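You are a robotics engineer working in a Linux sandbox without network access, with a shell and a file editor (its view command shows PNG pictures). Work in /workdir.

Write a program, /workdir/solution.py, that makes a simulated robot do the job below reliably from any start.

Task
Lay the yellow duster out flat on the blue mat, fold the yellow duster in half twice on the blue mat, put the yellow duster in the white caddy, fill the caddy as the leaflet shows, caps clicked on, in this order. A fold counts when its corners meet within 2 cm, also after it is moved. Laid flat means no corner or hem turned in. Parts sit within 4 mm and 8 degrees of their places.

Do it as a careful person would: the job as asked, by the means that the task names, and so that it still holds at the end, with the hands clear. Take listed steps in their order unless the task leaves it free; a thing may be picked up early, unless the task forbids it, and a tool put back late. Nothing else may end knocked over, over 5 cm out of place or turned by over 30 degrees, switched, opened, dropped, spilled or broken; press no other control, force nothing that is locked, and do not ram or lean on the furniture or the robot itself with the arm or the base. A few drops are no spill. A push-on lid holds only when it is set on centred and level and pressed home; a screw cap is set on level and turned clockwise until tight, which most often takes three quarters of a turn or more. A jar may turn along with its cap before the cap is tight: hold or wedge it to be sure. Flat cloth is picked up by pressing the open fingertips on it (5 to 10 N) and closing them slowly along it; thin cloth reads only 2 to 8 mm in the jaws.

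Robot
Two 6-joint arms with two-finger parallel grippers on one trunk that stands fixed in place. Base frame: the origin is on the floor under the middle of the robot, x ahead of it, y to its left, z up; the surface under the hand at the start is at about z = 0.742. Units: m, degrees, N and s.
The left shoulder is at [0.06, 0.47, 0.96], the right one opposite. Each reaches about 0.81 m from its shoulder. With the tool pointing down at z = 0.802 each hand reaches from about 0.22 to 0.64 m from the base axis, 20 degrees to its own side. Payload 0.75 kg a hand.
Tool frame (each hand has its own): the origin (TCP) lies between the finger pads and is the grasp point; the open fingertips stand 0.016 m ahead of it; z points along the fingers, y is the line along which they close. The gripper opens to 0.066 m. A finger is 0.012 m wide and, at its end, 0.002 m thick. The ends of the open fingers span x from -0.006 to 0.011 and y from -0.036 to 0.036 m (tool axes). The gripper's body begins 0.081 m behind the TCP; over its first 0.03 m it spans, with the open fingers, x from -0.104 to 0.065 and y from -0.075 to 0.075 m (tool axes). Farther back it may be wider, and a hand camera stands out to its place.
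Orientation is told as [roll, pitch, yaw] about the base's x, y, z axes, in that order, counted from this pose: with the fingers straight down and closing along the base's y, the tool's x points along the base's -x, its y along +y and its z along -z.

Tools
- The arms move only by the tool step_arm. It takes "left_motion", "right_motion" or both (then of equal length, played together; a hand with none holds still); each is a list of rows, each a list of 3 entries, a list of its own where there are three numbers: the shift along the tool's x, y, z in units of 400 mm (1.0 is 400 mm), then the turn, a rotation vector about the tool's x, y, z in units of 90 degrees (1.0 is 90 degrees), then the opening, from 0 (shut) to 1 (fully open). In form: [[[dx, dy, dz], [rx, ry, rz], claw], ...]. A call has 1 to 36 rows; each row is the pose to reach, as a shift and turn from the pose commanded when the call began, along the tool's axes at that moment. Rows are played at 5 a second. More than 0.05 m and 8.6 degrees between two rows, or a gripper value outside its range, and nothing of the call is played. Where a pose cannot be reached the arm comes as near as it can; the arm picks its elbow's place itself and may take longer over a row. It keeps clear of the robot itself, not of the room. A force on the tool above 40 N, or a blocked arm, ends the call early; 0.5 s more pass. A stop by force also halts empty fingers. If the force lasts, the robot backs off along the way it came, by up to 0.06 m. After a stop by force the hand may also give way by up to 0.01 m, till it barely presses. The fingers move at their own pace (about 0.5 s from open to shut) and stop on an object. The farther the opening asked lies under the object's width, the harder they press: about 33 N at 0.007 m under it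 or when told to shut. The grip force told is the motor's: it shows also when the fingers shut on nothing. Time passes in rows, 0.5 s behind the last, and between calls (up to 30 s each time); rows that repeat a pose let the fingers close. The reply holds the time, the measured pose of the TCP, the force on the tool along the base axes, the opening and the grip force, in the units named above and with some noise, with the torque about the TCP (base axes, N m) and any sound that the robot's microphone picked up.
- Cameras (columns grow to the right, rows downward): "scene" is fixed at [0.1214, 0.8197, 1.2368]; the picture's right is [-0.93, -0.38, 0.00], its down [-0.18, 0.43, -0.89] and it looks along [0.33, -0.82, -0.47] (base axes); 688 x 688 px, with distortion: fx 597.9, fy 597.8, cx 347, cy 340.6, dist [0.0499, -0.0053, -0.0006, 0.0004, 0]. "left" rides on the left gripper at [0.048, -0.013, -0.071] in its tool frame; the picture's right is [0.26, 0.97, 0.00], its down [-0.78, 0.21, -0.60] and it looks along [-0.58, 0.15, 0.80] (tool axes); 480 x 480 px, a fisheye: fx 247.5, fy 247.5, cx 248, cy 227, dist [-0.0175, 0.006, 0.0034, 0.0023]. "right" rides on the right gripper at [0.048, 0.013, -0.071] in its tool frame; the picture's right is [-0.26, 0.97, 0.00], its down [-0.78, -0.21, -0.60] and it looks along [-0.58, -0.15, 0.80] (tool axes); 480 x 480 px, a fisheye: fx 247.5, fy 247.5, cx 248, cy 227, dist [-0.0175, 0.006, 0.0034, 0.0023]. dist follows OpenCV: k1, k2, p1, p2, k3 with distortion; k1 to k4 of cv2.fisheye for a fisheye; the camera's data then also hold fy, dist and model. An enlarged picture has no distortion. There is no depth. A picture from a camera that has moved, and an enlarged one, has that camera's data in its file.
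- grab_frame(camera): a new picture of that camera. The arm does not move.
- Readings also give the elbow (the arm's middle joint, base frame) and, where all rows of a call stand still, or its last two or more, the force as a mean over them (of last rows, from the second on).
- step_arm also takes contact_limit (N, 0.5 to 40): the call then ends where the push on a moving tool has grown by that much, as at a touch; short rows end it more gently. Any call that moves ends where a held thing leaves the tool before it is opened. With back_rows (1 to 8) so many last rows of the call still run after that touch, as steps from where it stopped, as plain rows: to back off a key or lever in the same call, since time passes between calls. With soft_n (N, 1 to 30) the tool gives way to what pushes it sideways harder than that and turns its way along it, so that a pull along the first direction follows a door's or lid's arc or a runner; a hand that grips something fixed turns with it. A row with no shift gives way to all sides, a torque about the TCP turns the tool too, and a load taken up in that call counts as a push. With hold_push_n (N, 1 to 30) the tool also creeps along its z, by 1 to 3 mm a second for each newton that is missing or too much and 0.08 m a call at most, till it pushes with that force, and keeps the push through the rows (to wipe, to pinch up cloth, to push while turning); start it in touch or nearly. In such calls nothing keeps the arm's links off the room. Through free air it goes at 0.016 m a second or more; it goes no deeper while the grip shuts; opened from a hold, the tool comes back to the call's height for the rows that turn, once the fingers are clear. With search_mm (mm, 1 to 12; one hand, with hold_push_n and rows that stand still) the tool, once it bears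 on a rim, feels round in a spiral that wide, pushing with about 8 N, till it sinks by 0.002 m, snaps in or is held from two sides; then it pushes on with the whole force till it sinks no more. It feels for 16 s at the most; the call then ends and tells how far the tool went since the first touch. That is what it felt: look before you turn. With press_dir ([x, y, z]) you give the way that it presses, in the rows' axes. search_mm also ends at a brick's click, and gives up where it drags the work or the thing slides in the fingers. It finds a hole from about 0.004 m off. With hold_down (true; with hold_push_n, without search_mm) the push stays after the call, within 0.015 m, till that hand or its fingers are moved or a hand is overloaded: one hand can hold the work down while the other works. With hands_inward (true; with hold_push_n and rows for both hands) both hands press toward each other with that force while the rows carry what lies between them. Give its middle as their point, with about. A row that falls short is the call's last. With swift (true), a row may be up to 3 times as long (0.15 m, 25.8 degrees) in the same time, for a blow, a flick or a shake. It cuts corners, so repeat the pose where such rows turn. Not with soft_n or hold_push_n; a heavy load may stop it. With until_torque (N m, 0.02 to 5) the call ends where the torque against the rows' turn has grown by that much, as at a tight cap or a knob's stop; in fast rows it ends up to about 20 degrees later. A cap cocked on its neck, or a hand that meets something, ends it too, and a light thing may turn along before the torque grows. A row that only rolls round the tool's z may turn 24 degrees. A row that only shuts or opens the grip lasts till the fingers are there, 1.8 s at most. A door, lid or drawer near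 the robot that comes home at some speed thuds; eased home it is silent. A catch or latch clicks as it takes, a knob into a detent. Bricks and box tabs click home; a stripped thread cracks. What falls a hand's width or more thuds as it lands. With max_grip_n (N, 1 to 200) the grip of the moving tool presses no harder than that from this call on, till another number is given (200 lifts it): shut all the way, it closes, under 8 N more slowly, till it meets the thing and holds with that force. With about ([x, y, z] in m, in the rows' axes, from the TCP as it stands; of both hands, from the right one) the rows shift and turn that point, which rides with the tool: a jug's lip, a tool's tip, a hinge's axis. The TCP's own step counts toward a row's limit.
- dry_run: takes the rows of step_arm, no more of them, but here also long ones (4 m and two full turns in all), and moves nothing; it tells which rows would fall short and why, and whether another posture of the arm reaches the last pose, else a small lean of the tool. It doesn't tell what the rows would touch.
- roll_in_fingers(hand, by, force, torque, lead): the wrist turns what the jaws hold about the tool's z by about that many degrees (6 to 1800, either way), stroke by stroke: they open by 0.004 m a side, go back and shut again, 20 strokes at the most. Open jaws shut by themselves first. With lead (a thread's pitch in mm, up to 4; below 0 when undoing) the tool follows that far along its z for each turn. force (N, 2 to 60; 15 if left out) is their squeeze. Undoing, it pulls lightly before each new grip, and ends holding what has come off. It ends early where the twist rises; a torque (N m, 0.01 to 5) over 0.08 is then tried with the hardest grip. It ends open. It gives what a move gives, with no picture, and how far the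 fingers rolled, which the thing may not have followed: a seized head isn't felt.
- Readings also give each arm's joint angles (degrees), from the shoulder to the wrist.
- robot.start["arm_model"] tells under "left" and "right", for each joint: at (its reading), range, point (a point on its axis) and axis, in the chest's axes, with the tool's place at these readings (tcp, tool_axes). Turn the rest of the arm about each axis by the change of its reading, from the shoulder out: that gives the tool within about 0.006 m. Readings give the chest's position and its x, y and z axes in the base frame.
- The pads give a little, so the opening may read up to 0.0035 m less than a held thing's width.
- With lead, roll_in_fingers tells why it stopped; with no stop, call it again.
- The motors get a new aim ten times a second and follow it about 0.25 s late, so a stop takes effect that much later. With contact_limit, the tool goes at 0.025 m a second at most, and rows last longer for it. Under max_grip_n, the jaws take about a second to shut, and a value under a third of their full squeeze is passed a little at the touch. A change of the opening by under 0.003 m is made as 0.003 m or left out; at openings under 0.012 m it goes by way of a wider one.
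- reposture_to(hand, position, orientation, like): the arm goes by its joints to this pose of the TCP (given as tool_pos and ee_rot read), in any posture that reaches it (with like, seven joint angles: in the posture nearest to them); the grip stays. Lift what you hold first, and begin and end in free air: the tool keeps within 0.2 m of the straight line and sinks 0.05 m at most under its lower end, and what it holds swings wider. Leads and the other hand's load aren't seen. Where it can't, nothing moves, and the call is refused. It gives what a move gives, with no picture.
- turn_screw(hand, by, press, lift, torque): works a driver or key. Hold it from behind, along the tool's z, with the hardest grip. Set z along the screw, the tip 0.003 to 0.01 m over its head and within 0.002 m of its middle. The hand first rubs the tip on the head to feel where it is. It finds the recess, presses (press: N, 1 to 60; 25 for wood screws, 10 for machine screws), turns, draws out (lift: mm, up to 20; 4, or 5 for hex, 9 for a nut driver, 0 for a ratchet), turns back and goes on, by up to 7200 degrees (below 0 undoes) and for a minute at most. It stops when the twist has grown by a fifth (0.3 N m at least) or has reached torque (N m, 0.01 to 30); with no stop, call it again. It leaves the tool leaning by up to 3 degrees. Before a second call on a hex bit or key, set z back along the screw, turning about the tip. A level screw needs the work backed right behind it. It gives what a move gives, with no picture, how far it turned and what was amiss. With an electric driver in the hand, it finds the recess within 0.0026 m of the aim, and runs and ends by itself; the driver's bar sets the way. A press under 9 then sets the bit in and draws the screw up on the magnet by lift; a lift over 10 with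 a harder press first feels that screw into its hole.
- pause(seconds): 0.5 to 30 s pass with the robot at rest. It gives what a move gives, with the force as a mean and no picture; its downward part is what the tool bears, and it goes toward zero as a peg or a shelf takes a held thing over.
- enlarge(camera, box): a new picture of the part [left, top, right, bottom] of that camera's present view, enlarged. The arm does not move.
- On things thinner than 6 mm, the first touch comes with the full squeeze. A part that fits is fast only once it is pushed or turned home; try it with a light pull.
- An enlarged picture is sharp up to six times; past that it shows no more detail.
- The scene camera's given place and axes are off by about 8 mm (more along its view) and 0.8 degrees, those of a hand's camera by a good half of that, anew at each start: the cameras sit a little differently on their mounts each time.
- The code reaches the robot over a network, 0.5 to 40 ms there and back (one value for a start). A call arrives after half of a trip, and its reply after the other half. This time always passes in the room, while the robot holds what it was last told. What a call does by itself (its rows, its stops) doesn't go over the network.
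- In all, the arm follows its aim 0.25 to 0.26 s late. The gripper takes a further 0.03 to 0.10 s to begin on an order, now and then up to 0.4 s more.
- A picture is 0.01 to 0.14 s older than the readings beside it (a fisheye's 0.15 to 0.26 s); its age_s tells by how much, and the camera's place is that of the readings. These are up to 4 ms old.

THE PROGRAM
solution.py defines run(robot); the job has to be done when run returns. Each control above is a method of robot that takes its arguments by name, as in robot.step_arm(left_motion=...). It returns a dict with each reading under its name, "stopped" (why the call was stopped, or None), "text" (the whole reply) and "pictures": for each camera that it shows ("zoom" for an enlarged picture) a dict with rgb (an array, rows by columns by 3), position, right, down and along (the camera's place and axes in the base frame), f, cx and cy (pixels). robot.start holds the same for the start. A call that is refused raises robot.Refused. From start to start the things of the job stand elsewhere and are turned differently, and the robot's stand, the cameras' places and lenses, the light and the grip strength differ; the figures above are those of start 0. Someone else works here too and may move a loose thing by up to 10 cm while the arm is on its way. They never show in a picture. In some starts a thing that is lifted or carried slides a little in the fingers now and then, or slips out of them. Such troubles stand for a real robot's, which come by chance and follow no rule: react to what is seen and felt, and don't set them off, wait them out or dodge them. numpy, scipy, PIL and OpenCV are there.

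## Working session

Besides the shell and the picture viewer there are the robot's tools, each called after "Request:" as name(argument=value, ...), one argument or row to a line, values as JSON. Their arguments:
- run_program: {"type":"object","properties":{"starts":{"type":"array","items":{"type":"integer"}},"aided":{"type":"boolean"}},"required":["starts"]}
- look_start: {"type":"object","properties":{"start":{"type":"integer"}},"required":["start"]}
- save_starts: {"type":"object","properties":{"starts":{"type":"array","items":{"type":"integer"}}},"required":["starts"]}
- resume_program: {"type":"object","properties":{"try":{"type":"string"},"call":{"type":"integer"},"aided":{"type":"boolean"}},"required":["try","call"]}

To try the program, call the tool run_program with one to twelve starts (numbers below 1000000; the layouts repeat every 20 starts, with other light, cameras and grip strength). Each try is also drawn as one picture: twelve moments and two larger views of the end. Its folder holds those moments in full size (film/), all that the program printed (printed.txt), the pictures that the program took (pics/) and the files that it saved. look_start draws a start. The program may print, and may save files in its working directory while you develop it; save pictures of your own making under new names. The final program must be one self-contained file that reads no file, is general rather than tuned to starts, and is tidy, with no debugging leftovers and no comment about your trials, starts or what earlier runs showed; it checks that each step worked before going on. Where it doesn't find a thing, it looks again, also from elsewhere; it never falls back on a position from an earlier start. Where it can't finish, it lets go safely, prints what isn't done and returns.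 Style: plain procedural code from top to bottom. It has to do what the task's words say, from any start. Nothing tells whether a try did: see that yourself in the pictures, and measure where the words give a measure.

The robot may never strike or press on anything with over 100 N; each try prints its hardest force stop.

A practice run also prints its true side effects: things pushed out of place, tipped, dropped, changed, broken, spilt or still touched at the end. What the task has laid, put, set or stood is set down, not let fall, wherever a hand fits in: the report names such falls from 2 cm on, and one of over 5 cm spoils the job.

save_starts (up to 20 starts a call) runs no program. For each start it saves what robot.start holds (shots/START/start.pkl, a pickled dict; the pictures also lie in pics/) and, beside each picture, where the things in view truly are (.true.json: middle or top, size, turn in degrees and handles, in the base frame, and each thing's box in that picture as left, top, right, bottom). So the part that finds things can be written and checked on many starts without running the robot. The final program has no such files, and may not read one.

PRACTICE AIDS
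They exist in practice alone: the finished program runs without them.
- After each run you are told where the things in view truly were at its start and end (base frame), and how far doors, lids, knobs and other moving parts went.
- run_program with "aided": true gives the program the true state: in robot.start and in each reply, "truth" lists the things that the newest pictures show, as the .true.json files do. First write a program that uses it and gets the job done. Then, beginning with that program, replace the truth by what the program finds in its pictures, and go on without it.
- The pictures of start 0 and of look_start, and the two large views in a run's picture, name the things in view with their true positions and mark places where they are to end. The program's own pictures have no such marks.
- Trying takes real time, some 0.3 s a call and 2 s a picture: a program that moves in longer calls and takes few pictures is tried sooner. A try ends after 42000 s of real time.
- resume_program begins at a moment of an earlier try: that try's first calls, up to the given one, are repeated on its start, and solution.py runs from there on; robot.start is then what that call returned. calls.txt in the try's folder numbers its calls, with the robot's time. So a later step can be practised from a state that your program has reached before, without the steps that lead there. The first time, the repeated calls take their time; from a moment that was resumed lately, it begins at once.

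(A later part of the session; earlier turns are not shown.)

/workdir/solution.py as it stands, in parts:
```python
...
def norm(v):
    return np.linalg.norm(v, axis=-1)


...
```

Request:
run_program(
  starts=[5702,5708,5709,5710,5711,5712,5713,5715,5716,5717,5718,5719],
)

```text
start 5702: the program ran to its end; ended at 1236 s after 782 calls; force stops 0; side effects: none; picture: runs/068_start5702/film.png
truly, at the start (base frame, m): yellow duster middle [0.333, 0.437, 0.762], its own corners [[0.374, 0.48, 0.741], [0.429, 0.407, 0.744], [0.313, 0.464, 0.794], [0.295, 0.524, 0.741]], 19% lying open; blue mat top [0.466, 0.11, 0.742], turned -90.0 degrees; white caddy top [0.419, -0.225, 0.745], turned -90.0 degrees; screen mist bottle middle [0.646, 0.475, 0.79], turned 6.0 degrees; swab tube middle [0.575, 0.372, 0.781], turned 16.0 degrees; lens brush middle [0.633, 0.334, 0.783], turned 28.0 degrees; air blower middle [0.488, 0.477, 0.797], turned 88.0 degrees; bottle cap middle [0.544, 0.458, 0.755], turned -107.0 degrees; tube cap middle [0.505, 0.374, 0.747], turned -125.0 degrees; white caddy middle [0.456, -0.225, 0.755], turned -90.0 degrees
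truly, at the end (base frame, m): yellow duster middle [0.418, -0.237, 0.749], its own corners [[0.349, -0.157, 0.748], [0.344, -0.155, 0.749], [0.343, -0.157, 0.755], [0.353, -0.162, 0.746]], 27% lying open; blue mat top [0.466, 0.11, 0.742], turned -90.0 degrees; white caddy top [0.42, -0.225, 0.745], turned -90.0 degrees; screen mist bottle middle [0.568, -0.148, 0.795], turned -68.0 degrees; swab tube middle [0.567, -0.196, 0.786], turned -20.0 degrees; lens brush middle [0.566, -0.242, 0.788], turned -28.0 degrees; air blower middle [0.566, -0.298, 0.802], turned 4.0 degrees; bottle cap middle [0.399, 0.082, 0.756], turned -138.0 degrees; tube cap middle [0.505, 0.374, 0.747], turned -125.0 degrees; green plug middle [0.312, -0.42, 0.745], turned -90.0 degrees; orange plug middle [0.314, -0.465, 0.744], turned -90.0 degrees; yellow plug middle [0.314, -0.51, 0.745], turned -90.0 degrees; green lead middle [0.446, -0.421, 0.742]; orange lead middle [0.446, -0.465, 0.742]; yellow lead middle [0.446, -0.51, 0.742]; white caddy middle [0.457, -0.226, 0.755], turned -90.0 degrees
Beginning anew after 310 s: the four corners do not meet.
Beginning anew after 681 s: the second fold was not made.
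Stopped: the bottle cap is not in its place. Not in place: bottle cap, tube cap.

start 5708: the program ran to its end; ended at 1550 s after 982 calls; force stops 0; side effects: none; picture: runs/068_start5708/film.png
truly, at the start (base frame, m): yellow duster middle [0.329, 0.267, 0.76], its own corners [[0.38, 0.299, 0.741], [0.428, 0.242, 0.743], [0.284, 0.29, 0.787], [0.293, 0.365, 0.741]], 20% lying open; blue mat top [0.466, -0.09, 0.742], turned -90.0 degrees; white caddy top [0.419, -0.425, 0.745], turned -90.0 degrees; screen mist bottle middle [0.674, 0.309, 0.79], turned 121.0 degrees; swab tube middle [0.469, 0.2, 0.781], turned 88.0 degrees; lens brush middle [0.621, 0.323, 0.783], turned -102.0 degrees; air blower middle [0.604, 0.249, 0.797], turned 89.0 degrees; bottle cap middle [0.714, 0.254, 0.755], turned -151.0 degrees; tube cap middle [0.583, 0.164, 0.747], turned -101.0 degrees
truly, at the end (base frame, m): yellow duster middle [0.414, -0.424, 0.751], its own corners [[0.34, -0.359, 0.747], [0.342, -0.346, 0.75], [0.339, -0.344, 0.752], [0.345, -0.346, 0.752]], 26% lying open; blue mat top [0.466, -0.09, 0.742], turned -90.0 degrees; white caddy top [0.416, -0.425, 0.745], turned -90.0 degrees; screen mist bottle middle [0.564, -0.347, 0.795], turned 50.0 degrees; swab tube middle [0.562, -0.396, 0.786], turned 68.0 degrees; lens brush middle [0.563, -0.441, 0.788], turned -150.0 degrees; air blower middle [0.561, -0.497, 0.802], turned 29.0 degrees; bottle cap middle [0.564, -0.347, 0.836], turned 140.0 degrees; tube cap middle [0.562, -0.396, 0.825], turned -125.0 degrees; white caddy middle [0.453, -0.425, 0.755], turned -90.0 degrees; green plug middle [0.312, -0.62, 0.745], turned -90.0 degrees; green lead middle [0.446,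 -0.62, 0.742]; orange plug middle [0.315, -0.665, 0.744], turned -90.0 degrees; orange lead middle [0.446, -0.665, 0.742]; yellow plug middle [0.314, -0.71, 0.745], turned -90.0 degrees; yellow lead middle [0.446, -0.71, 0.742]
Beginning anew after 330 s: the second fold was not made.
Beginning anew after 731 s: the second fold was not made.
Beginning anew after 992 s: the second fold was not made.
The folded duster and the kit are in the caddy.

start 5709: the program ran to its end; ended at 1115 s after 731 calls; force stops 0; side effects: none; picture: runs/068_start5709/film.png
truly, at the start (base frame, m): yellow duster middle [0.384, 0.365, 0.762], its own corners [[0.45, 0.443, 0.742], [0.481, 0.326, 0.741], [0.329, 0.384, 0.778], [0.327, 0.454, 0.741]], 21% lying open; blue mat top [0.516, 0.01, 0.742], turned -90.0 degrees; white caddy top [0.469, -0.325, 0.745], turned -90.0 degrees; screen mist bottle middle [0.621, 0.29, 0.79], turned 157.0 degrees; swab tube middle [0.716, 0.288, 0.781], turned 123.0 degrees; lens brush middle [0.511, 0.352, 0.783], turned 109.0 degrees; air blower middle [0.696, 0.417, 0.797], turned 129.0 degrees; bottle cap middle [0.605, 0.409, 0.755], turned 113.0 degrees; tube cap middle [0.543, 0.305, 0.747], turned -71.0 degrees; white caddy middle [0.506, -0.325, 0.755], turned -90.0 degrees
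truly, at the end (base frame, m): yellow duster middle [0.465, -0.331, 0.749], its own corners [[0.386, -0.257, 0.754], [0.395, -0.254, 0.753], [0.387, -0.263, 0.746], [0.388, -0.257, 0.747]], 27% lying open; blue mat top [0.516, 0.01, 0.742], turned -90.0 degrees; white caddy top [0.47, -0.326, 0.745], turned -90.0 degrees; screen mist bottle middle [0.617, -0.248, 0.795], turned 101.0 degrees; swab tube middle [0.618, -0.297, 0.786], turned 95.0 degrees; lens brush middle [0.618, -0.343, 0.788], turned 55.0 degrees; air blower middle [0.617, -0.399, 0.802], turned 59.0 degrees; bottle cap middle [0.617, -0.248, 0.836], turned 37.0 degrees; tube cap middle [0.618, -0.297, 0.825], turned -119.0 degrees; green plug middle [0.362, -0.52, 0.745], turned -90.0 degrees; orange plug middle [0.365, -0.565, 0.744], turned -90.0 degrees; white caddy middle [0.507, -0.326, 0.755], turned -90.0 degrees; green lead middle [0.496, -0.52, 0.742]; yellow plug middle [0.364, -0.61, 0.745], turned -90.0 degrees; orange lead middle [0.496, -0.565, 0.742]; yellow lead middle [0.496, -0.61, 0.742]
The folded duster and the kit are in the caddy.

start 5710: the program ran to its end; ended at 1225 s after 775 calls; force stops 0; side effects: none; picture: runs/068_start5710/film.png
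truly, at the start (base frame, m): yellow duster middle [0.339, 0.316, 0.761], its own corners [[0.393, 0.376, 0.741], [0.432, 0.293, 0.742], [0.309, 0.338, 0.79], [0.257, 0.388, 0.741]], 19% lying open; blue mat top [0.466, 0.01, 0.742], turned -90.0 degrees; white caddy top [0.419, -0.325, 0.745], turned -90.0 degrees; screen mist bottle middle [0.544, 0.328, 0.79], turned 39.0 degrees; swab tube middle [0.539, 0.439, 0.781], turned -131.0 degrees; lens brush middle [0.731, 0.357, 0.783], turned 142.0 degrees; air blower middle [0.645, 0.289, 0.797], turned -89.0 degrees; bottle cap middle [0.459, 0.354, 0.755], turned 55.0 degrees; tube cap middle [0.663, 0.444, 0.747], turned -121.0 degrees; white caddy middle [0.456, -0.325, 0.755], turned -90.0 degrees
truly, at the end (base frame, m): yellow duster middle [0.418, -0.331, 0.749], its own corners [[0.341, -0.256, 0.752], [0.348, -0.255, 0.764], [0.342, -0.263, 0.746], [0.344, -0.26, 0.747]], 26% lying open; blue mat top [0.466, 0.01, 0.742], turned -90.0 degrees; white caddy top [0.42, -0.324, 0.745], turned -90.0 degrees; screen mist bottle middle [0.567, -0.247, 0.795], turned -22.0 degrees; swab tube middle [0.567, -0.296, 0.786], turned 169.0 degrees; lens brush middle [0.567, -0.341, 0.788], turned 82.0 degrees; air blower middle [0.566, -0.396, 0.802], turned -151.0 degrees; bottle cap middle [0.567, -0.247, 0.836], turned -29.0 degrees; tube cap middle [0.567, -0.296, 0.825], turned -172.0 degrees; green plug middle [0.312, -0.52, 0.745], turned -90.0 degrees; white caddy middle [0.457, -0.324, 0.755], turned -90.0 degrees; orange plug middle [0.315, -0.565, 0.744], turned -90.0 degrees; green lead middle [0.446, -0.52, 0.742]; orange lead middle [0.446, -0.565, 0.742]; yellow plug middle [0.314, -0.61, 0.745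], turned -90.0 degrees; yellow lead middle [0.446, -0.61, 0.742]
Beginning anew after 295 s: the second fold was not made.
The folded duster and the kit are in the caddy.

start 5711: the program ran to its end; ended at 1264 s after 818 calls; force stops 0; side effects: none; picture: runs/068_start5711/film.png
truly, at the start (base frame, m): yellow duster middle [0.325, 0.344, 0.763], its own corners [[0.373, 0.376, 0.741], [0.424, 0.306, 0.741], [0.303, 0.36, 0.794], [0.317, 0.434, 0.741]], 19% lying open; blue mat top [0.466, 0.01, 0.742], turned -90.0 degrees; white caddy top [0.419, -0.325, 0.745], turned -90.0 degrees; screen mist bottle middle [0.464, 0.29, 0.79], turned 123.0 degrees; swab tube middle [0.701, 0.357, 0.781], turned -54.0 degrees; lens brush middle [0.715, 0.269, 0.783], turned -92.0 degrees; air blower middle [0.58, 0.289, 0.797], turned -60.0 degrees; bottle cap middle [0.376, 0.449, 0.755], turned 59.0 degrees; tube cap middle [0.518, 0.386, 0.747], turned 56.0 degrees; white caddy middle [0.456, -0.325, 0.755], turned -90.0 degrees
truly, at the end (base frame, m): yellow duster middle [0.418, -0.331, 0.749], its own corners [[0.342, -0.257, 0.76], [0.337, -0.258, 0.754], [0.34, -0.256, 0.748], [0.344, -0.265, 0.746]], 27% lying open; blue mat top [0.466, 0.01, 0.742], turned -90.0 degrees; white caddy top [0.421, -0.325, 0.745], turned -90.0 degrees; screen mist bottle middle [0.568, -0.247, 0.795], turned 58.0 degrees; swab tube middle [0.568, -0.296, 0.786], turned -104.0 degrees; lens brush middle [0.568, -0.341, 0.788], turned -121.0 degrees; air blower middle [0.567, -0.398, 0.802], turned -133.0 degrees; bottle cap middle [0.568, -0.247, 0.836], turned -38.0 degrees; tube cap middle [0.568, -0.296, 0.825], turned -1.0 degrees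; green plug middle [0.312, -0.52, 0.745], turned -90.0 degrees; white caddy middle [0.458, -0.325, 0.755], turned -90.0 degrees; orange plug middle [0.314, -0.565, 0.744], turned -90.0 degrees; green lead middle [0.446, -0.521, 0.742]; orange lead middle [0.446, -0.565, 0.742]; yellow plug middle [0.314, -0.61, 0.745], turned -90.0 degrees; yellow lead middle [0.446, -0.61, 0.742]
The folded duster and the kit are in the caddy.

start 5712: the program ran to its end; ended at 1195 s after 801 calls; force stops 0; side effects: none; picture: runs/068_start5712/film.png
truly, at the start (base frame, m): yellow duster middle [0.324, 0.448, 0.757], its own corners [[0.375, 0.491, 0.741], [0.434, 0.437, 0.741], [0.258, 0.448, 0.741], [0.286, 0.546, 0.741]], 26% lying open; blue mat top [0.466, 0.11, 0.742], turned -90.0 degrees; white caddy top [0.419, -0.225, 0.745], turned -90.0 degrees; screen mist bottle middle [0.476, 0.442, 0.79], turned -44.0 degrees; swab tube middle [0.631, 0.5, 0.781], turned 171.0 degrees; lens brush middle [0.702, 0.44, 0.783], turned -3.0 degrees; air blower middle [0.565, 0.443, 0.797], turned -157.0 degrees; bottle cap middle [0.733, 0.329, 0.755], turned 178.0 degrees; tube cap middle [0.553, 0.359, 0.747], turned -178.0 degrees; white caddy middle [0.456, -0.225, 0.755], turned -90.0 degrees
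truly, at the end (base frame, m): yellow duster middle [0.418, -0.232, 0.749], its own corners [[0.341, -0.166, 0.746], [0.348, -0.156, 0.751], [0.338, -0.158, 0.752], [0.339, -0.16, 0.75]], 26% lying open; blue mat top [0.466, 0.11, 0.742], turned -90.0 degrees; white caddy top [0.42, -0.225, 0.745], turned -90.0 degrees; screen mist bottle middle [0.568, -0.147, 0.795], turned -126.0 degrees; swab tube middle [0.567, -0.196, 0.786], turned 120.0 degrees; lens brush middle [0.567, -0.241, 0.788], turned -68.0 degrees; air blower middle [0.567, -0.298, 0.802], turned 133.0 degrees; bottle cap middle [0.568, -0.147, 0.836], turned 134.0 degrees; tube cap middle [0.567, -0.196, 0.825], turned 145.0 degrees; green plug middle [0.312, -0.42, 0.745], turned -90.0 degrees; orange plug middle [0.314, -0.465, 0.744], turned -90.0 degrees; yellow plug middle [0.314, -0.51, 0.745], turned -90.0 degrees; green lead middle [0.446, -0.421, 0.742]; orange lead middle [0.446, -0.465, 0.742]; yellow lead middle [0.446, -0.51, 0.742]; white caddy middle [0.457, -0.225, 0.755], turned -90.0 degrees
Beginning anew after 388 s: the second fold was not made.
Beginning anew after 636 s: the second fold was not made.
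The folded duster and the kit are in the caddy.

start 5713: the program ran to its end; ended at 1072 s after 724 calls; force stops 0; side effects: none; picture: runs/068_start5713/film.png
truly, at the start (base frame, m): yellow duster middle [0.328, 0.327, 0.764], its own corners [[0.377, 0.401, 0.741], [0.425, 0.31, 0.744], [0.327, 0.356, 0.798], [0.309, 0.413, 0.741]], 19% lying open; blue mat top [0.466, 0.01, 0.742], turned -90.0 degrees; white caddy top [0.419, -0.325, 0.745], turned -90.0 degrees; screen mist bottle middle [0.534, 0.283, 0.79], turned 88.0 degrees; swab tube middle [0.594, 0.273, 0.781], turned -105.0 degrees; lens brush middle [0.483, 0.314, 0.783], turned -111.0 degrees; air blower middle [0.532, 0.374, 0.797], turned 111.0 degrees; bottle cap middle [0.677, 0.417, 0.755], turned -26.0 degrees; tube cap middle [0.474, 0.258, 0.747], turned -78.0 degrees; white caddy middle [0.456, -0.325, 0.755], turned -90.0 degrees
truly, at the end (base frame, m): yellow duster middle [0.417, -0.327, 0.75], its own corners [[0.339, -0.25, 0.75], [0.348, -0.251, 0.763], [0.34, -0.259, 0.746], [0.34, -0.252, 0.749]], 24% lying open; blue mat top [0.466, 0.01, 0.742], turned -90.0 degrees; white caddy top [0.422, -0.327, 0.745], turned -91.0 degrees; screen mist bottle middle [0.571, -0.252, 0.795], turned 4.0 degrees; swab tube middle [0.57, -0.301, 0.786], turned -147.0 degrees; lens brush middle [0.569, -0.347, 0.788], turned -176.0 degrees; air blower middle [0.567, -0.403, 0.802], turned 31.0 degrees; bottle cap middle [0.571, -0.252, 0.836], turned -82.0 degrees; tube cap middle [0.57, -0.301, 0.825], turned -116.0 degrees; green plug middle [0.312, -0.52, 0.745], turned -90.0 degrees; white caddy middle [0.459, -0.328, 0.755], turned -91.0 degrees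; orange plug middle [0.314, -0.565, 0.744], turned -90.0 degrees; green lead middle [0.446, -0.521, 0.742]; yellow plug middle [0.314, -0.61, 0.745], turned -90.0 degrees; orange lead middle [0.446, -0.565, 0.742]; yellow lead middle [0.446, -0.61, 0.742]
Beginning anew after 420 s: the corners of the first fold do not meet.
The folded duster and the kit are in the caddy.

start 5715: the program ran to its end; ended at 781 s after 515 calls; force stops 0; side effects: none; picture: runs/068_start5715/film.png
truly, at the start (base frame, m): yellow duster middle [0.335, 0.323, 0.762], its own corners [[0.384, 0.4, 0.741], [0.427, 0.294, 0.741], [0.332, 0.324, 0.807], [0.294, 0.427, 0.741]], 21% lying open; blue mat top [0.466, 0.01, 0.742], turned -90.0 degrees; white caddy top [0.419, -0.325, 0.745], turned -90.0 degrees; screen mist bottle middle [0.547, 0.268, 0.79], turned -59.0 degrees; swab tube middle [0.544, 0.331, 0.781], turned -157.0 degrees; lens brush middle [0.698, 0.268, 0.783], turned -11.0 degrees; air blower middle [0.758, 0.343, 0.797], turned -178.0 degrees; bottle cap middle [0.449, 0.411, 0.755], turned -84.0 degrees; tube cap middle [0.496, 0.32, 0.747], turned 6.0 degrees
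truly, at the end (base frame, m): yellow duster middle [0.416, -0.33, 0.749], its own corners [[0.343, -0.256, 0.747], [0.34, -0.257, 0.746], [0.34, -0.264, 0.746], [0.348, -0.253, 0.751]], 26% lying open; blue mat top [0.466, 0.01, 0.742], turned -90.0 degrees; white caddy top [0.419, -0.326, 0.745], turned -90.0 degrees; screen mist bottle middle [0.567, -0.249, 0.795], turned -86.0 degrees; swab tube middle [0.567, -0.297, 0.786], turned 157.0 degrees; lens brush middle [0.566, -0.343, 0.788], turned -54.0 degrees; air blower middle [0.566, -0.399, 0.802], turned 88.0 degrees; bottle cap middle [0.567, -0.249, 0.836], turned -175.0 degrees; tube cap middle [0.567, -0.297, 0.825], turned -45.0 degrees; green plug middle [0.312, -0.52, 0.745], turned -90.0 degrees; white caddy middle [0.456, -0.326, 0.755], turned -90.0 degrees; orange plug middle [0.315, -0.565, 0.744], turned -90.0 degrees; green lead middle [0.446, -0.52, 0.742]; orange lead middle [0.446, -0.565, 0.742]; yellow plug middle [0.314, -0.61, 0.745], turned -90.0 degrees; yellow lead middle [0.446, -0.61, 0.742]
The folded duster and the kit are in the caddy.

start 5716: the program ran to its end; ended at 1527 s after 1041 calls; force stops 0; side effects: none; picture: runs/068_start5716/film.png
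truly, at the start (base frame, m): yellow duster middle [0.351, 0.332, 0.759], its own corners [[0.44, 0.402, 0.741], [0.457, 0.309, 0.741], [0.337, 0.359, 0.792], [0.289, 0.402, 0.742]], 22% lying open; blue mat top [0.466, 0.01, 0.742], turned -90.0 degrees; white caddy top [0.419, -0.325, 0.745], turned -90.0 degrees; screen mist bottle middle [0.709, 0.268, 0.79], turned 113.0 degrees; swab tube middle [0.54, 0.338, 0.781], turned -140.0 degrees; lens brush middle [0.66, 0.33, 0.783], turned 100.0 degrees; air blower middle [0.738, 0.378, 0.797], turned 80.0 degrees; bottle cap middle [0.554, 0.266, 0.755], turned -39.0 degrees; tube cap middle [0.474, 0.388, 0.747], turned 137.0 degrees; white caddy middle [0.456, -0.325, 0.755], turned -90.0 degrees
truly, at the end (base frame, m): yellow duster middle [0.416, -0.331, 0.75], its own corners [[0.337, -0.257, 0.747], [0.342, -0.255, 0.754], [0.342, -0.254, 0.756], [0.34, -0.264, 0.746]], 26% lying open; blue mat top [0.466, 0.01, 0.742], turned -90.0 degrees; white caddy top [0.419, -0.325, 0.745], turned -90.0 degrees; screen mist bottle middle [0.566, -0.248, 0.795], turned 51.0 degrees; swab tube middle [0.567, -0.297, 0.786], turned -173.0 degrees; lens brush middle [0.565, -0.342, 0.788], turned 55.0 degrees; air blower middle [0.565, -0.398, 0.802], turned 3.0 degrees; bottle cap middle [0.566, -0.248, 0.836], turned -80.0 degrees; tube cap middle [0.567, -0.297, 0.825], turned 72.0 degrees; green plug middle [0.312, -0.52, 0.745], turned -90.0 degrees; white caddy middle [0.456, -0.325, 0.755], turned -90.0 degrees; orange plug middle [0.314, -0.565, 0.744], turned -90.0 degrees; green lead middle [0.446, -0.521, 0.742]; orange lead middle [0.446, -0.565, 0.742]; yellow plug middle [0.314, -0.61, 0.745], turned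 -90.0 degrees; yellow lead middle [0.446, -0.61, 0.742]
Beginning anew after 327 s: the second fold was not made.
Beginning anew after 674 s: the second fold was not made.
The folded duster and the kit are in the caddy.

start 5717: the program ran to its end; ended at 665 s after 456 calls; force stops 0; side effects: none; picture: runs/068_start5717/film.png
truly, at the start (base frame, m): yellow duster middle [0.367, 0.277, 0.766], its own corners [[0.42, 0.317, 0.741], [0.465, 0.242, 0.741], [0.327, 0.285, 0.802], [0.314, 0.368, 0.741]], 20% lying open; blue mat top [0.516, -0.04, 0.742], turned -90.0 degrees; white caddy top [0.469, -0.375, 0.745], turned -90.0 degrees; screen mist bottle middle [0.608, 0.233, 0.79], turned -59.0 degrees; swab tube middle [0.736, 0.234, 0.781], turned -174.0 degrees; lens brush middle [0.691, 0.311, 0.783], turned 100.0 degrees; air blower middle [0.528, 0.382, 0.797], turned 180.0 degrees; bottle cap middle [0.498, 0.298, 0.755], turned -40.0 degrees; tube cap middle [0.668, 0.263, 0.747], turned 102.0 degrees; white caddy middle [0.506, -0.375, 0.755], turned -90.0 degrees
truly, at the end (base frame, m): yellow duster middle [0.467, -0.37, 0.749], its own corners [[0.387, -0.293, 0.748], [0.399, -0.295, 0.756], [0.395, -0.301, 0.746], [0.388, -0.295, 0.747]], 26% lying open; blue mat top [0.516, -0.04, 0.742], turned -90.0 degrees; white caddy top [0.467, -0.375, 0.745], turned -91.0 degrees; screen mist bottle middle [0.615, -0.299, 0.795], turned -127.0 degrees; swab tube middle [0.614, -0.348, 0.786], turned 153.0 degrees; lens brush middle [0.614, -0.393, 0.788], turned 48.0 degrees; air blower middle [0.614, -0.449, 0.802], turned 112.0 degrees; bottle cap middle [0.615, -0.299, 0.836], turned -113.0 degrees; tube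 cap middle [0.614, -0.348, 0.825], turned 57.0 degrees; white caddy middle [0.504, -0.376, 0.755], turned -91.0 degrees; green plug middle [0.362, -0.57, 0.745], turned -90.0 degrees; orange plug middle [0.364, -0.615, 0.744], turned -90.0 degrees; green lead middle [0.496, -0.571, 0.742]; yellow plug middle [0.364, -0.66, 0.745], turned -90.0 degrees; orange lead middle [0.496, -0.615, 0.742]; yellow lead middle [0.496, -0.66, 0.742]
The folded duster and the kit are in the caddy.

start 5718: the program ran to its end; ended at 1320 s after 846 calls; force stops 0; side effects: none; picture: runs/068_start5718/film.png
truly, at the start (base frame, m): yellow duster middle [0.383, 0.427, 0.762], its own corners [[0.428, 0.474, 0.741], [0.484, 0.412, 0.749], [0.354, 0.445, 0.794], [0.36, 0.485, 0.741]], 19% lying open; blue mat top [0.516, 0.06, 0.742], turned -90.0 degrees; white caddy top [0.469, -0.275, 0.745], turned -90.0 degrees; screen mist bottle middle [0.712, 0.445, 0.79], turned -162.0 degrees; swab tube middle [0.558, 0.332, 0.781], turned 174.0 degrees; lens brush middle [0.601, 0.416, 0.783], turned 165.0 degrees; air blower middle [0.519, 0.178, 0.799], turned 40.0 degrees; bottle cap middle [0.625, 0.319, 0.755], turned -180.0 degrees; tube cap middle [0.758, 0.378, 0.747], turned 131.0 degrees; white caddy middle [0.506, -0.275, 0.755], turned -90.0 degrees
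truly, at the end (base frame, m): yellow duster middle [0.465, -0.283, 0.75], its own corners [[0.391, -0.211, 0.746], [0.385, -0.208, 0.746], [0.381, -0.21, 0.755], [0.404, -0.213, 0.746]], 26% lying open; blue mat top [0.516, 0.06, 0.742], turned -90.0 degrees; white caddy top [0.465, -0.277, 0.745], turned -90.0 degrees; screen mist bottle middle [0.613, -0.199, 0.795], turned 118.0 degrees; swab tube middle [0.613, -0.249, 0.786], turned 140.0 degrees; lens brush middle [0.613, -0.295, 0.788], turned 88.0 degrees; air blower middle [0.612, -0.35, 0.802], turned -12.0 degrees; bottle cap middle [0.613, -0.199, 0.836], turned 121.0 degrees; tube cap middle [0.613, -0.249, 0.825], turned 65.0 degrees; green plug middle [0.362, -0.47, 0.745], turned -90.0 degrees; orange plug middle [0.365, -0.515, 0.744], turned -90.0 degrees; yellow plug middle [0.364, -0.56, 0.745], turned -90.0 degrees; green lead middle [0.496, -0.47, 0.742]; orange lead middle [0.496, -0.515, 0.742]; white caddy middle [0.502, -0.278, 0.755], turned -90.0 degrees; yellow lead middle [0.496, -0.56, 0.742]
Beginning anew after 535 s: the four corners do not meet.
The folded duster and the kit are in the caddy.

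start 5719: the program ran to its end; ended at 667 s after 462 calls; force stops 0; side effects: none; picture: runs/068_start5719/film.png
truly, at the start (base frame, m): yellow duster middle [0.394, 0.329, 0.758], its own corners [[0.465, 0.402, 0.741], [0.51, 0.319, 0.741], [0.327, 0.32, 0.741], [0.37, 0.417, 0.741]], 27% lying open; blue mat top [0.516, 0.01, 0.742], turned -90.0 degrees; white caddy top [0.469, -0.325, 0.745], turned -90.0 degrees; screen mist bottle middle [0.748, 0.285, 0.79], turned 86.0 degrees; swab tube middle [0.784, 0.387, 0.781], turned 178.0 degrees; lens brush middle [0.451, 0.441, 0.783], turned -15.0 degrees; air blower middle [0.543, 0.404, 0.797], turned -31.0 degrees; bottle cap middle [0.726, 0.35, 0.755], turned 53.0 degrees; tube cap middle [0.676, 0.254, 0.747], turned 93.0 degrees; white caddy middle [0.506, -0.325, 0.755], turned -90.0 degrees
truly, at the end (base frame, m): yellow duster middle [0.463, -0.332, 0.749], its own corners [[0.379, -0.263, 0.752], [0.39, -0.26, 0.754], [0.382, -0.27, 0.746], [0.382, -0.264, 0.749]], 26% lying open; blue mat top [0.516, 0.01, 0.742], turned -90.0 degrees; white caddy top [0.472, -0.327, 0.745], turned -91.0 degrees; screen mist bottle middle [0.621, -0.252, 0.795], turned 1.0 degrees; swab tube middle [0.62, -0.301, 0.786], turned 106.0 degrees; lens brush middle [0.619, -0.346, 0.788], turned -79.0 degrees; air blower middle [0.618, -0.403, 0.802], turned -113.0 degrees; bottle cap middle [0.621, -0.252, 0.836], turned -9.0 degrees; tube cap middle [0.62, -0.301, 0.825], turned 59.0 degrees; green plug middle [0.362, -0.52, 0.745], turned -90.0 degrees; orange plug middle [0.364, -0.565, 0.744], turned -90.0 degrees; white caddy middle [0.509, -0.328, 0.755], turned -91.0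 degrees; green lead middle [0.496, -0.521, 0.742]; yellow plug middle [0.364, -0.61, 0.745], turned -90.0 degrees; orange lead middle [0.496, -0.565, 0.742]; yellow lead middle [0.496, -0.61, 0.742]
The folded duster and the kit are in the caddy.
```

```bash
cd /workdir; cp solution.py dev/tested_068.py; cp dev/final_068.py solution.py; grep -n "^PATIENCE" solution.py; python3 - <<'E'
import numpy as np
C={5702:[[0.349,-0.157,0.748],[0.344,-0.155,0.749],[0.343,-0.157,0.755],[0.353,-0.162,0.746]],
5708:[[0.34,-0.359,0.747],[0.342,-0.346,0.75],[0.339,-0.344,0.752],[0.345,-0.346,0.752]],
5709:[[0.386,-0.257,0.754],[0.395,-0.254,0.753],[0.387,-0.263,0.746],[0.388,-0.257,0.747]],
5710:[[0.341,-0.256,0.752],[0.348,-0.255,0.764],[0.342,-0.263,0.746],[0.344,-0.26,0.747]],
5711:[[0.342,-0.257,0.76],[0.337,-0.258,0.754],[0.34,-0.256,0.748],[0.344,-0.265,0.746]],
5712:[[0.341,-0.166,0.746],[0.348,-0.156,0.751],[0.338,-0.158,0.752],[0.339,-0.16,0.75]],
5713:[[0.339,-0.25,0.75],[0.348,-0.251,0.763],[0.34,-0.259,0.746],[0.34,-0.252,0.749]],
5715:[[0.343,-0.256,0.747],[0.34,-0.257,0.746],[0.34,-0.264,0.746],[0.348,-0.253,0.751]],
5716:[[0.337,-0.257,0.747],[0.342,-0.255,0.754],[0.342,-0.254,0.756],[0.34,-0.264,0.746]],
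5717:[[0.387,-0.293,0.748],[0.399,-0.295,0.756],[0.395,-0.301,0.746],[0.388,-0.295,0.747]],
5718:[[0.391,-0.211,0.746],[0.385,-0.208,0.746],[0.381,-0.21,0.755],[0.404,-0.213,0.746]],
5719:[[0.379,-0.263,0.752],[0.39,-0.26,0.754],[0.382,-0.27,0.746],[0.382,-0.264,0.749]]}
for s,c in C.items():
    c=np.array(c)*1000; d=c[:,None]-c[None]
    print(s,'3-D',np.linalg.norm(d,axis=2).max().round(1),'plan',np.linalg.norm(d[...,:2],axis=2).max().round(1))
E
tail -70 runs/068_start5702/calls.txt | tr '\n' ';'; ls runs/068_start5702/pics | grep png | sort -n | tail -30 | tr '\n' ' '
```

```text
1295:PATIENCE = 3600                          # after so many seconds the duster is not opened out any more
5702 3-D 14.4 plan 11.4
5708 3-D 15.8 plan 15.0
5709 3-D 13.9 plan 12.0
5710 3-D 20.6 plan 10.0
5711 3-D 16.2 plan 9.9
5712 3-D 13.2 plan 12.2
5713 3-D 20.4 plan 11.3
5715 3-D 14.5 plan 13.6
5716 3-D 14.3 plan 10.2
5717 3-D 14.6 plan 12.2
5718 3-D 24.9 plan 23.2
5719 3-D 15.1 plan 12.8
713 1127.0 s step_arm;714 1128.2 s step_arm;715 1129.7 s step_arm;716 1130.8 s step_arm;717 1131.6 s reposture_to;718 1132.3 s step_arm;719 1133.1 s reposture_to;720 1135.7 s step_arm;721 1135.7 s grab_frame;722 1138.3 s step_arm;723 1138.3 s grab_frame;724 1141.0 s step_arm;725 1141.0 s grab_frame;726 1144.3 s step_arm;727 1144.3 s enlarge;728 1145.9 s step_arm;729 1146.7 s step_arm;730 1147.4 s step_arm;731 1148.2 s step_arm;732 1150.2 s step_arm;733 1152.4 s step_arm;734 1152.5 s enlarge;735 1153.4 s step_arm;736 1154.9 s step_arm;737 1156.1 s step_arm;738 1157.6 s step_arm;739 1157.7 s enlarge;740 1162.1 s step_arm;741 1162.2 s enlarge;742 1166.7 s step_arm;743 1166.7 s grab_frame;744 1169.3 s step_arm;745 1169.4 s grab_frame;746 1172.0 s step_arm;747 1172.0 s grab_frame;748 1176.1 s step_arm;749 1176.2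 s enlarge;750 1180.7 s step_arm;751 1180.8 s grab_frame;752 1183.4 s step_arm;753 1183.4 s grab_frame;754 1186.0 s step_arm;755 1186.0 s grab_frame;756 1190.2 s step_arm;757 1190.2 s enlarge;758 1194.7 s step_arm;759 1194.7 s grab_frame;760 1197.3 s step_arm;761 1197.4 s grab_frame;762 1200.0 s step_arm;763 1200.0 s grab_frame;764 1204.2 s step_arm;765 1204.2 s enlarge;766 1208.7 s step_arm;767 1208.7 s grab_frame;768 1211.3 s step_arm;769 1211.4 s grab_frame;770 1214.0 s step_arm;771 1214.0 s grab_frame;772 1218.2 s step_arm;773 1218.3 s enlarge;774 1222.7 s step_arm;775 1222.7 s grab_frame;776 1225.3 s step_arm;777 1225.3 s grab_frame;778 1227.9 s step_arm;779 1228.0 s grab_frame;780 1232.1 s step_arm;781 1232.1 s enlarge;782 1236.3 s step_arm;764_zoom.png 765_zoom.png 767_zoom.png 779_left.png 781_left.png 783_left.png 785_zoom.png 792_zoom.png 797_zoom.png 800_zoom.png 802_left.png 804_left.png 806_left.png 808_zoom.png 810_left.png 812_left.png 814_left.png 816_zoom.png 818_left.png 820_left.png 822_left.png 824_zoom.png 826_left.png 828_left.png 830_left.png 832_zoom.png 834_left.png 837_left.png 839_left.png 841_zoom.png 
```

```bash
cd /workdir; sed -n '640,745p' runs/068_start5702/calls.txt | tr '\n' ';'; echo; python3 - <<'E'
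from PIL import Image, ImageDraw
import glob,json,os,numpy as np
d='runs/068_start5702/pics/'
fs=sorted(glob.glob(d+'*.json'),key=lambda f:int(os.path.basename(f).split('_')[0]))[-45:]
for f in fs:
    j=json.load(open(f)); p=np.array(j['position']); a=np.array(j['along'])
    print(os.path.basename(f),p.round(3),(p+a*(0.75-p[2])/a[2]).round(2),round(j['f']))
W=Image.new('RGB',(6*235,4*235))
for k,f in enumerate(fs[7:31]):
    im=Image.open(f.replace('json','png')).convert('RGB').resize((235,235)); ImageDraw.Draw(im).text((3,3),os.path.basename(f)); W.paste(im,(235*(k%6),235*(k//6)))
W.save('v/cap68.png')
E
```

```text
640 1013.1 s enlarge;641 1014.9 s step_arm;642 1016.9 s step_arm;643 1021.0 s step_arm;644 1021.0 s grab_frame;645 1022.0 s step_arm;646 1023.5 s step_arm;647 1025.7 s step_arm;648 1027.5 s step_arm;649 1027.5 s enlarge;650 1031.9 s step_arm;651 1031.9 s enlarge;652 1033.7 s step_arm;653 1034.4 s step_arm;654 1035.2 s step_arm;655 1036.9 s step_arm;656 1042.0 s step_arm;657 1046.0 s step_arm;658 1046.1 s enlarge;659 1046.1 s enlarge;660 1048.1 s step_arm;661 1048.2 s enlarge;662 1048.2 s enlarge;663 1049.5 s step_arm;664 1049.5 s enlarge;665 1049.6 s enlarge;666 1051.8 s step_arm;667 1054.0 s step_arm;668 1054.0 s grab_frame;669 1055.4 s step_arm;670 1056.8 s step_arm;671 1058.7 s step_arm;672 1058.8 s enlarge;673 1058.8 s enlarge;674 1063.6 s step_arm;675 1063.6 s enlarge;676 1065.6 s step_arm;677 1066.3 s step_arm;678 1068.5 s step_arm;679 1073.0 s step_arm;680 1073.0 s grab_frame;681 1074.1 s step_arm;682 1075.6 s step_arm;683 1077.8 s step_arm;684 1079.8 s step_arm;685 1079.8 s enlarge;686 1083.8 s step_arm;687 1083.8 s enlarge;688 1085.9 s step_arm;689 1086.6 s step_arm;690 1087.3 s step_arm;691 1089.7 s step_arm;692 1096.4 s step_arm;693 1100.4 s step_arm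;694 1100.4 s grab_frame;695 1100.5 s enlarge;696 1102.5 s step_arm;697 1103.2 s step_arm;698 1103.3 s grab_frame;699 1103.3 s enlarge;700 1105.9 s step_arm;701 1108.1 s step_arm;702 1108.1 s grab_frame;703 1109.5 s step_arm;704 1110.5 s step_arm;705 1112.4 s step_arm;706 1112.5 s enlarge;707 1112.5 s enlarge;708 1117.8 s step_arm;709 1117.8 s enlarge;710 1119.4 s step_arm;711 1120.2 s step_arm;712 1122.1 s step_arm;713 1127.0 s step_arm;714 1128.2 s step_arm;715 1129.7 s step_arm;716 1130.8 s step_arm;717 1131.6 s reposture_to;718 1132.3 s step_arm;719 1133.1 s reposture_to;720 1135.7 s step_arm;721 1135.7 s grab_frame;722 1138.3 s step_arm;723 1138.3 s grab_frame;724 1141.0 s step_arm;725 1141.0 s grab_frame;726 1144.3 s step_arm;727 1144.3 s enlarge;728 1145.9 s step_arm;729 1146.7 s step_arm;730 1147.4 s step_arm;731 1148.2 s step_arm;732 1150.2 s step_arm;733 1152.4 s step_arm;734 1152.5 s enlarge;735 1153.4 s step_arm;736 1154.9 s step_arm;737 1156.1 s step_arm;738 1157.6 s step_arm;739 1157.7 s enlarge;740 1162.1 s step_arm;741 1162.2 s enlarge;742 1166.7 s step_arm;743 1166.7 s grab_frame;744 1169.3 s step_arm;745 1169.4 s grab_frame;
719_zoom.json [ 0.416 -0.037  0.861] [ 0.8  -0.43  0.75] 678
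721_zoom.json [ 0.52  -0.256  0.898] [ 0.66 -0.19  0.75] 195
722_zoom.json [ 0.415 -0.037  0.86 ] [ 0.8  -0.43  0.75] 674
725_right.json [ 0.497 -0.276  0.863] [ 0.69 -0.17  0.75] 248
729_zoom.json [ 0.414 -0.037  0.859] [ 0.79 -0.42  0.75] 863
730_zoom.json [ 0.483 -0.286  0.915] [ 0.77 -0.13  0.75] 554
732_zoom.json [0.405 0.464 0.926] [0.69 0.52 0.75] 320
737_left.json [0.283 0.169 0.849] [0.41 0.06 0.75] 248
742_zoom.json [0.272 0.18  0.929] [ 0.49 -0.02  0.75] 350
744_zoom.json [0.272 0.047 0.93 ] [0.47 0.35 0.75] 368
751_right.json [ 0.521 -0.308  0.902] [ 0.67 -0.25  0.75] 248
752_zoom.json [ 0.401 -0.052  0.881] [ 0.85 -0.54  0.75] 605
756_right.json [ 0.525 -0.305  0.896] [ 0.66 -0.25  0.75] 248
757_zoom.json [ 0.401 -0.052  0.88 ] [ 0.84 -0.53  0.75] 626
760_right.json [ 0.499 -0.322  0.86 ] [ 0.7  -0.23  0.75] 248
764_zoom.json [ 0.4   -0.053  0.879] [ 0.83 -0.52  0.75] 724
765_zoom.json [ 0.49  -0.331  0.934] [ 0.81 -0.19  0.75] 336
767_zoom.json [0.457 0.449 0.854] [0.63 0.47 0.75] 682
779_left.json [0.442 0.296 1.044] [ 0.45 -0.14  0.75] 248
781_left.json [0.308 0.236 1.044] [0.66 0.02 0.75] 248
783_left.json [0.285 0.088 1.044] [0.67 0.27 0.75] 248
785_zoom.json [0.374 0.247 0.858] [0.54 0.17 0.75] 703
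792_zoom.json [0.348 0.136 0.824] [0.44 0.06 0.75] 417
797_zoom.json [0.336 0.149 0.856] [0.48 0.04 0.75] 768
800_zoom.json [0.332 0.022 0.857] [0.47 0.19 0.75] 790
802_left.json [0.425 0.251 1.045] [ 0.39 -0.18  0.75] 248
804_left.json [0.286 0.204 1.045] [ 0.61 -0.05  0.75] 248
806_left.json [0.247 0.062 1.043] [0.65 0.21 0.75] 248
808_zoom.json [0.336 0.016 0.858] [0.48 0.18 0.75] 789
810_left.json [0.427 0.248 1.045] [ 0.39 -0.18  0.75] 248
812_left.json [0.287 0.201 1.044] [ 0.61 -0.05  0.75] 248
814_left.json [0.249 0.058 1.045] [0.66 0.2  0.75] 248
816_zoom.json [0.335 0.017 0.857] [0.47 0.18 0.75] 795
818_left.json [0.428 0.247 1.045] [ 0.39 -0.18  0.75] 248
820_left.json [0.288 0.202 1.044] [ 0.61 -0.05  0.75] 248
822_left.json [0.247 0.058 1.044] [0.66 0.2  0.75] 248
824_zoom.json [0.336 0.018 0.858] [0.48 0.19 0.75] 780
826_left.json [0.428 0.248 1.044] [ 0.39 -0.18  0.75] 248
828_left.json [0.288 0.202 1.044] [ 0.61 -0.05  0.75] 248
830_left.json [0.249 0.059 1.044] [0.66 0.2  0.75] 248
832_zoom.json [0.334 0.018 0.856] [0.47 0.18 0.75] 788
834_left.json [0.429 0.248 1.045] [ 0.39 -0.18  0.75] 248
837_left.json [0.288 0.202 1.044] [ 0.61 -0.05  0.75] 248
839_left.json [0.249 0.058 1.044] [0.66 0.2  0.75] 248
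841_zoom.json [0.333 0.017 0.857] [0.47 0.18 0.75] 802
```

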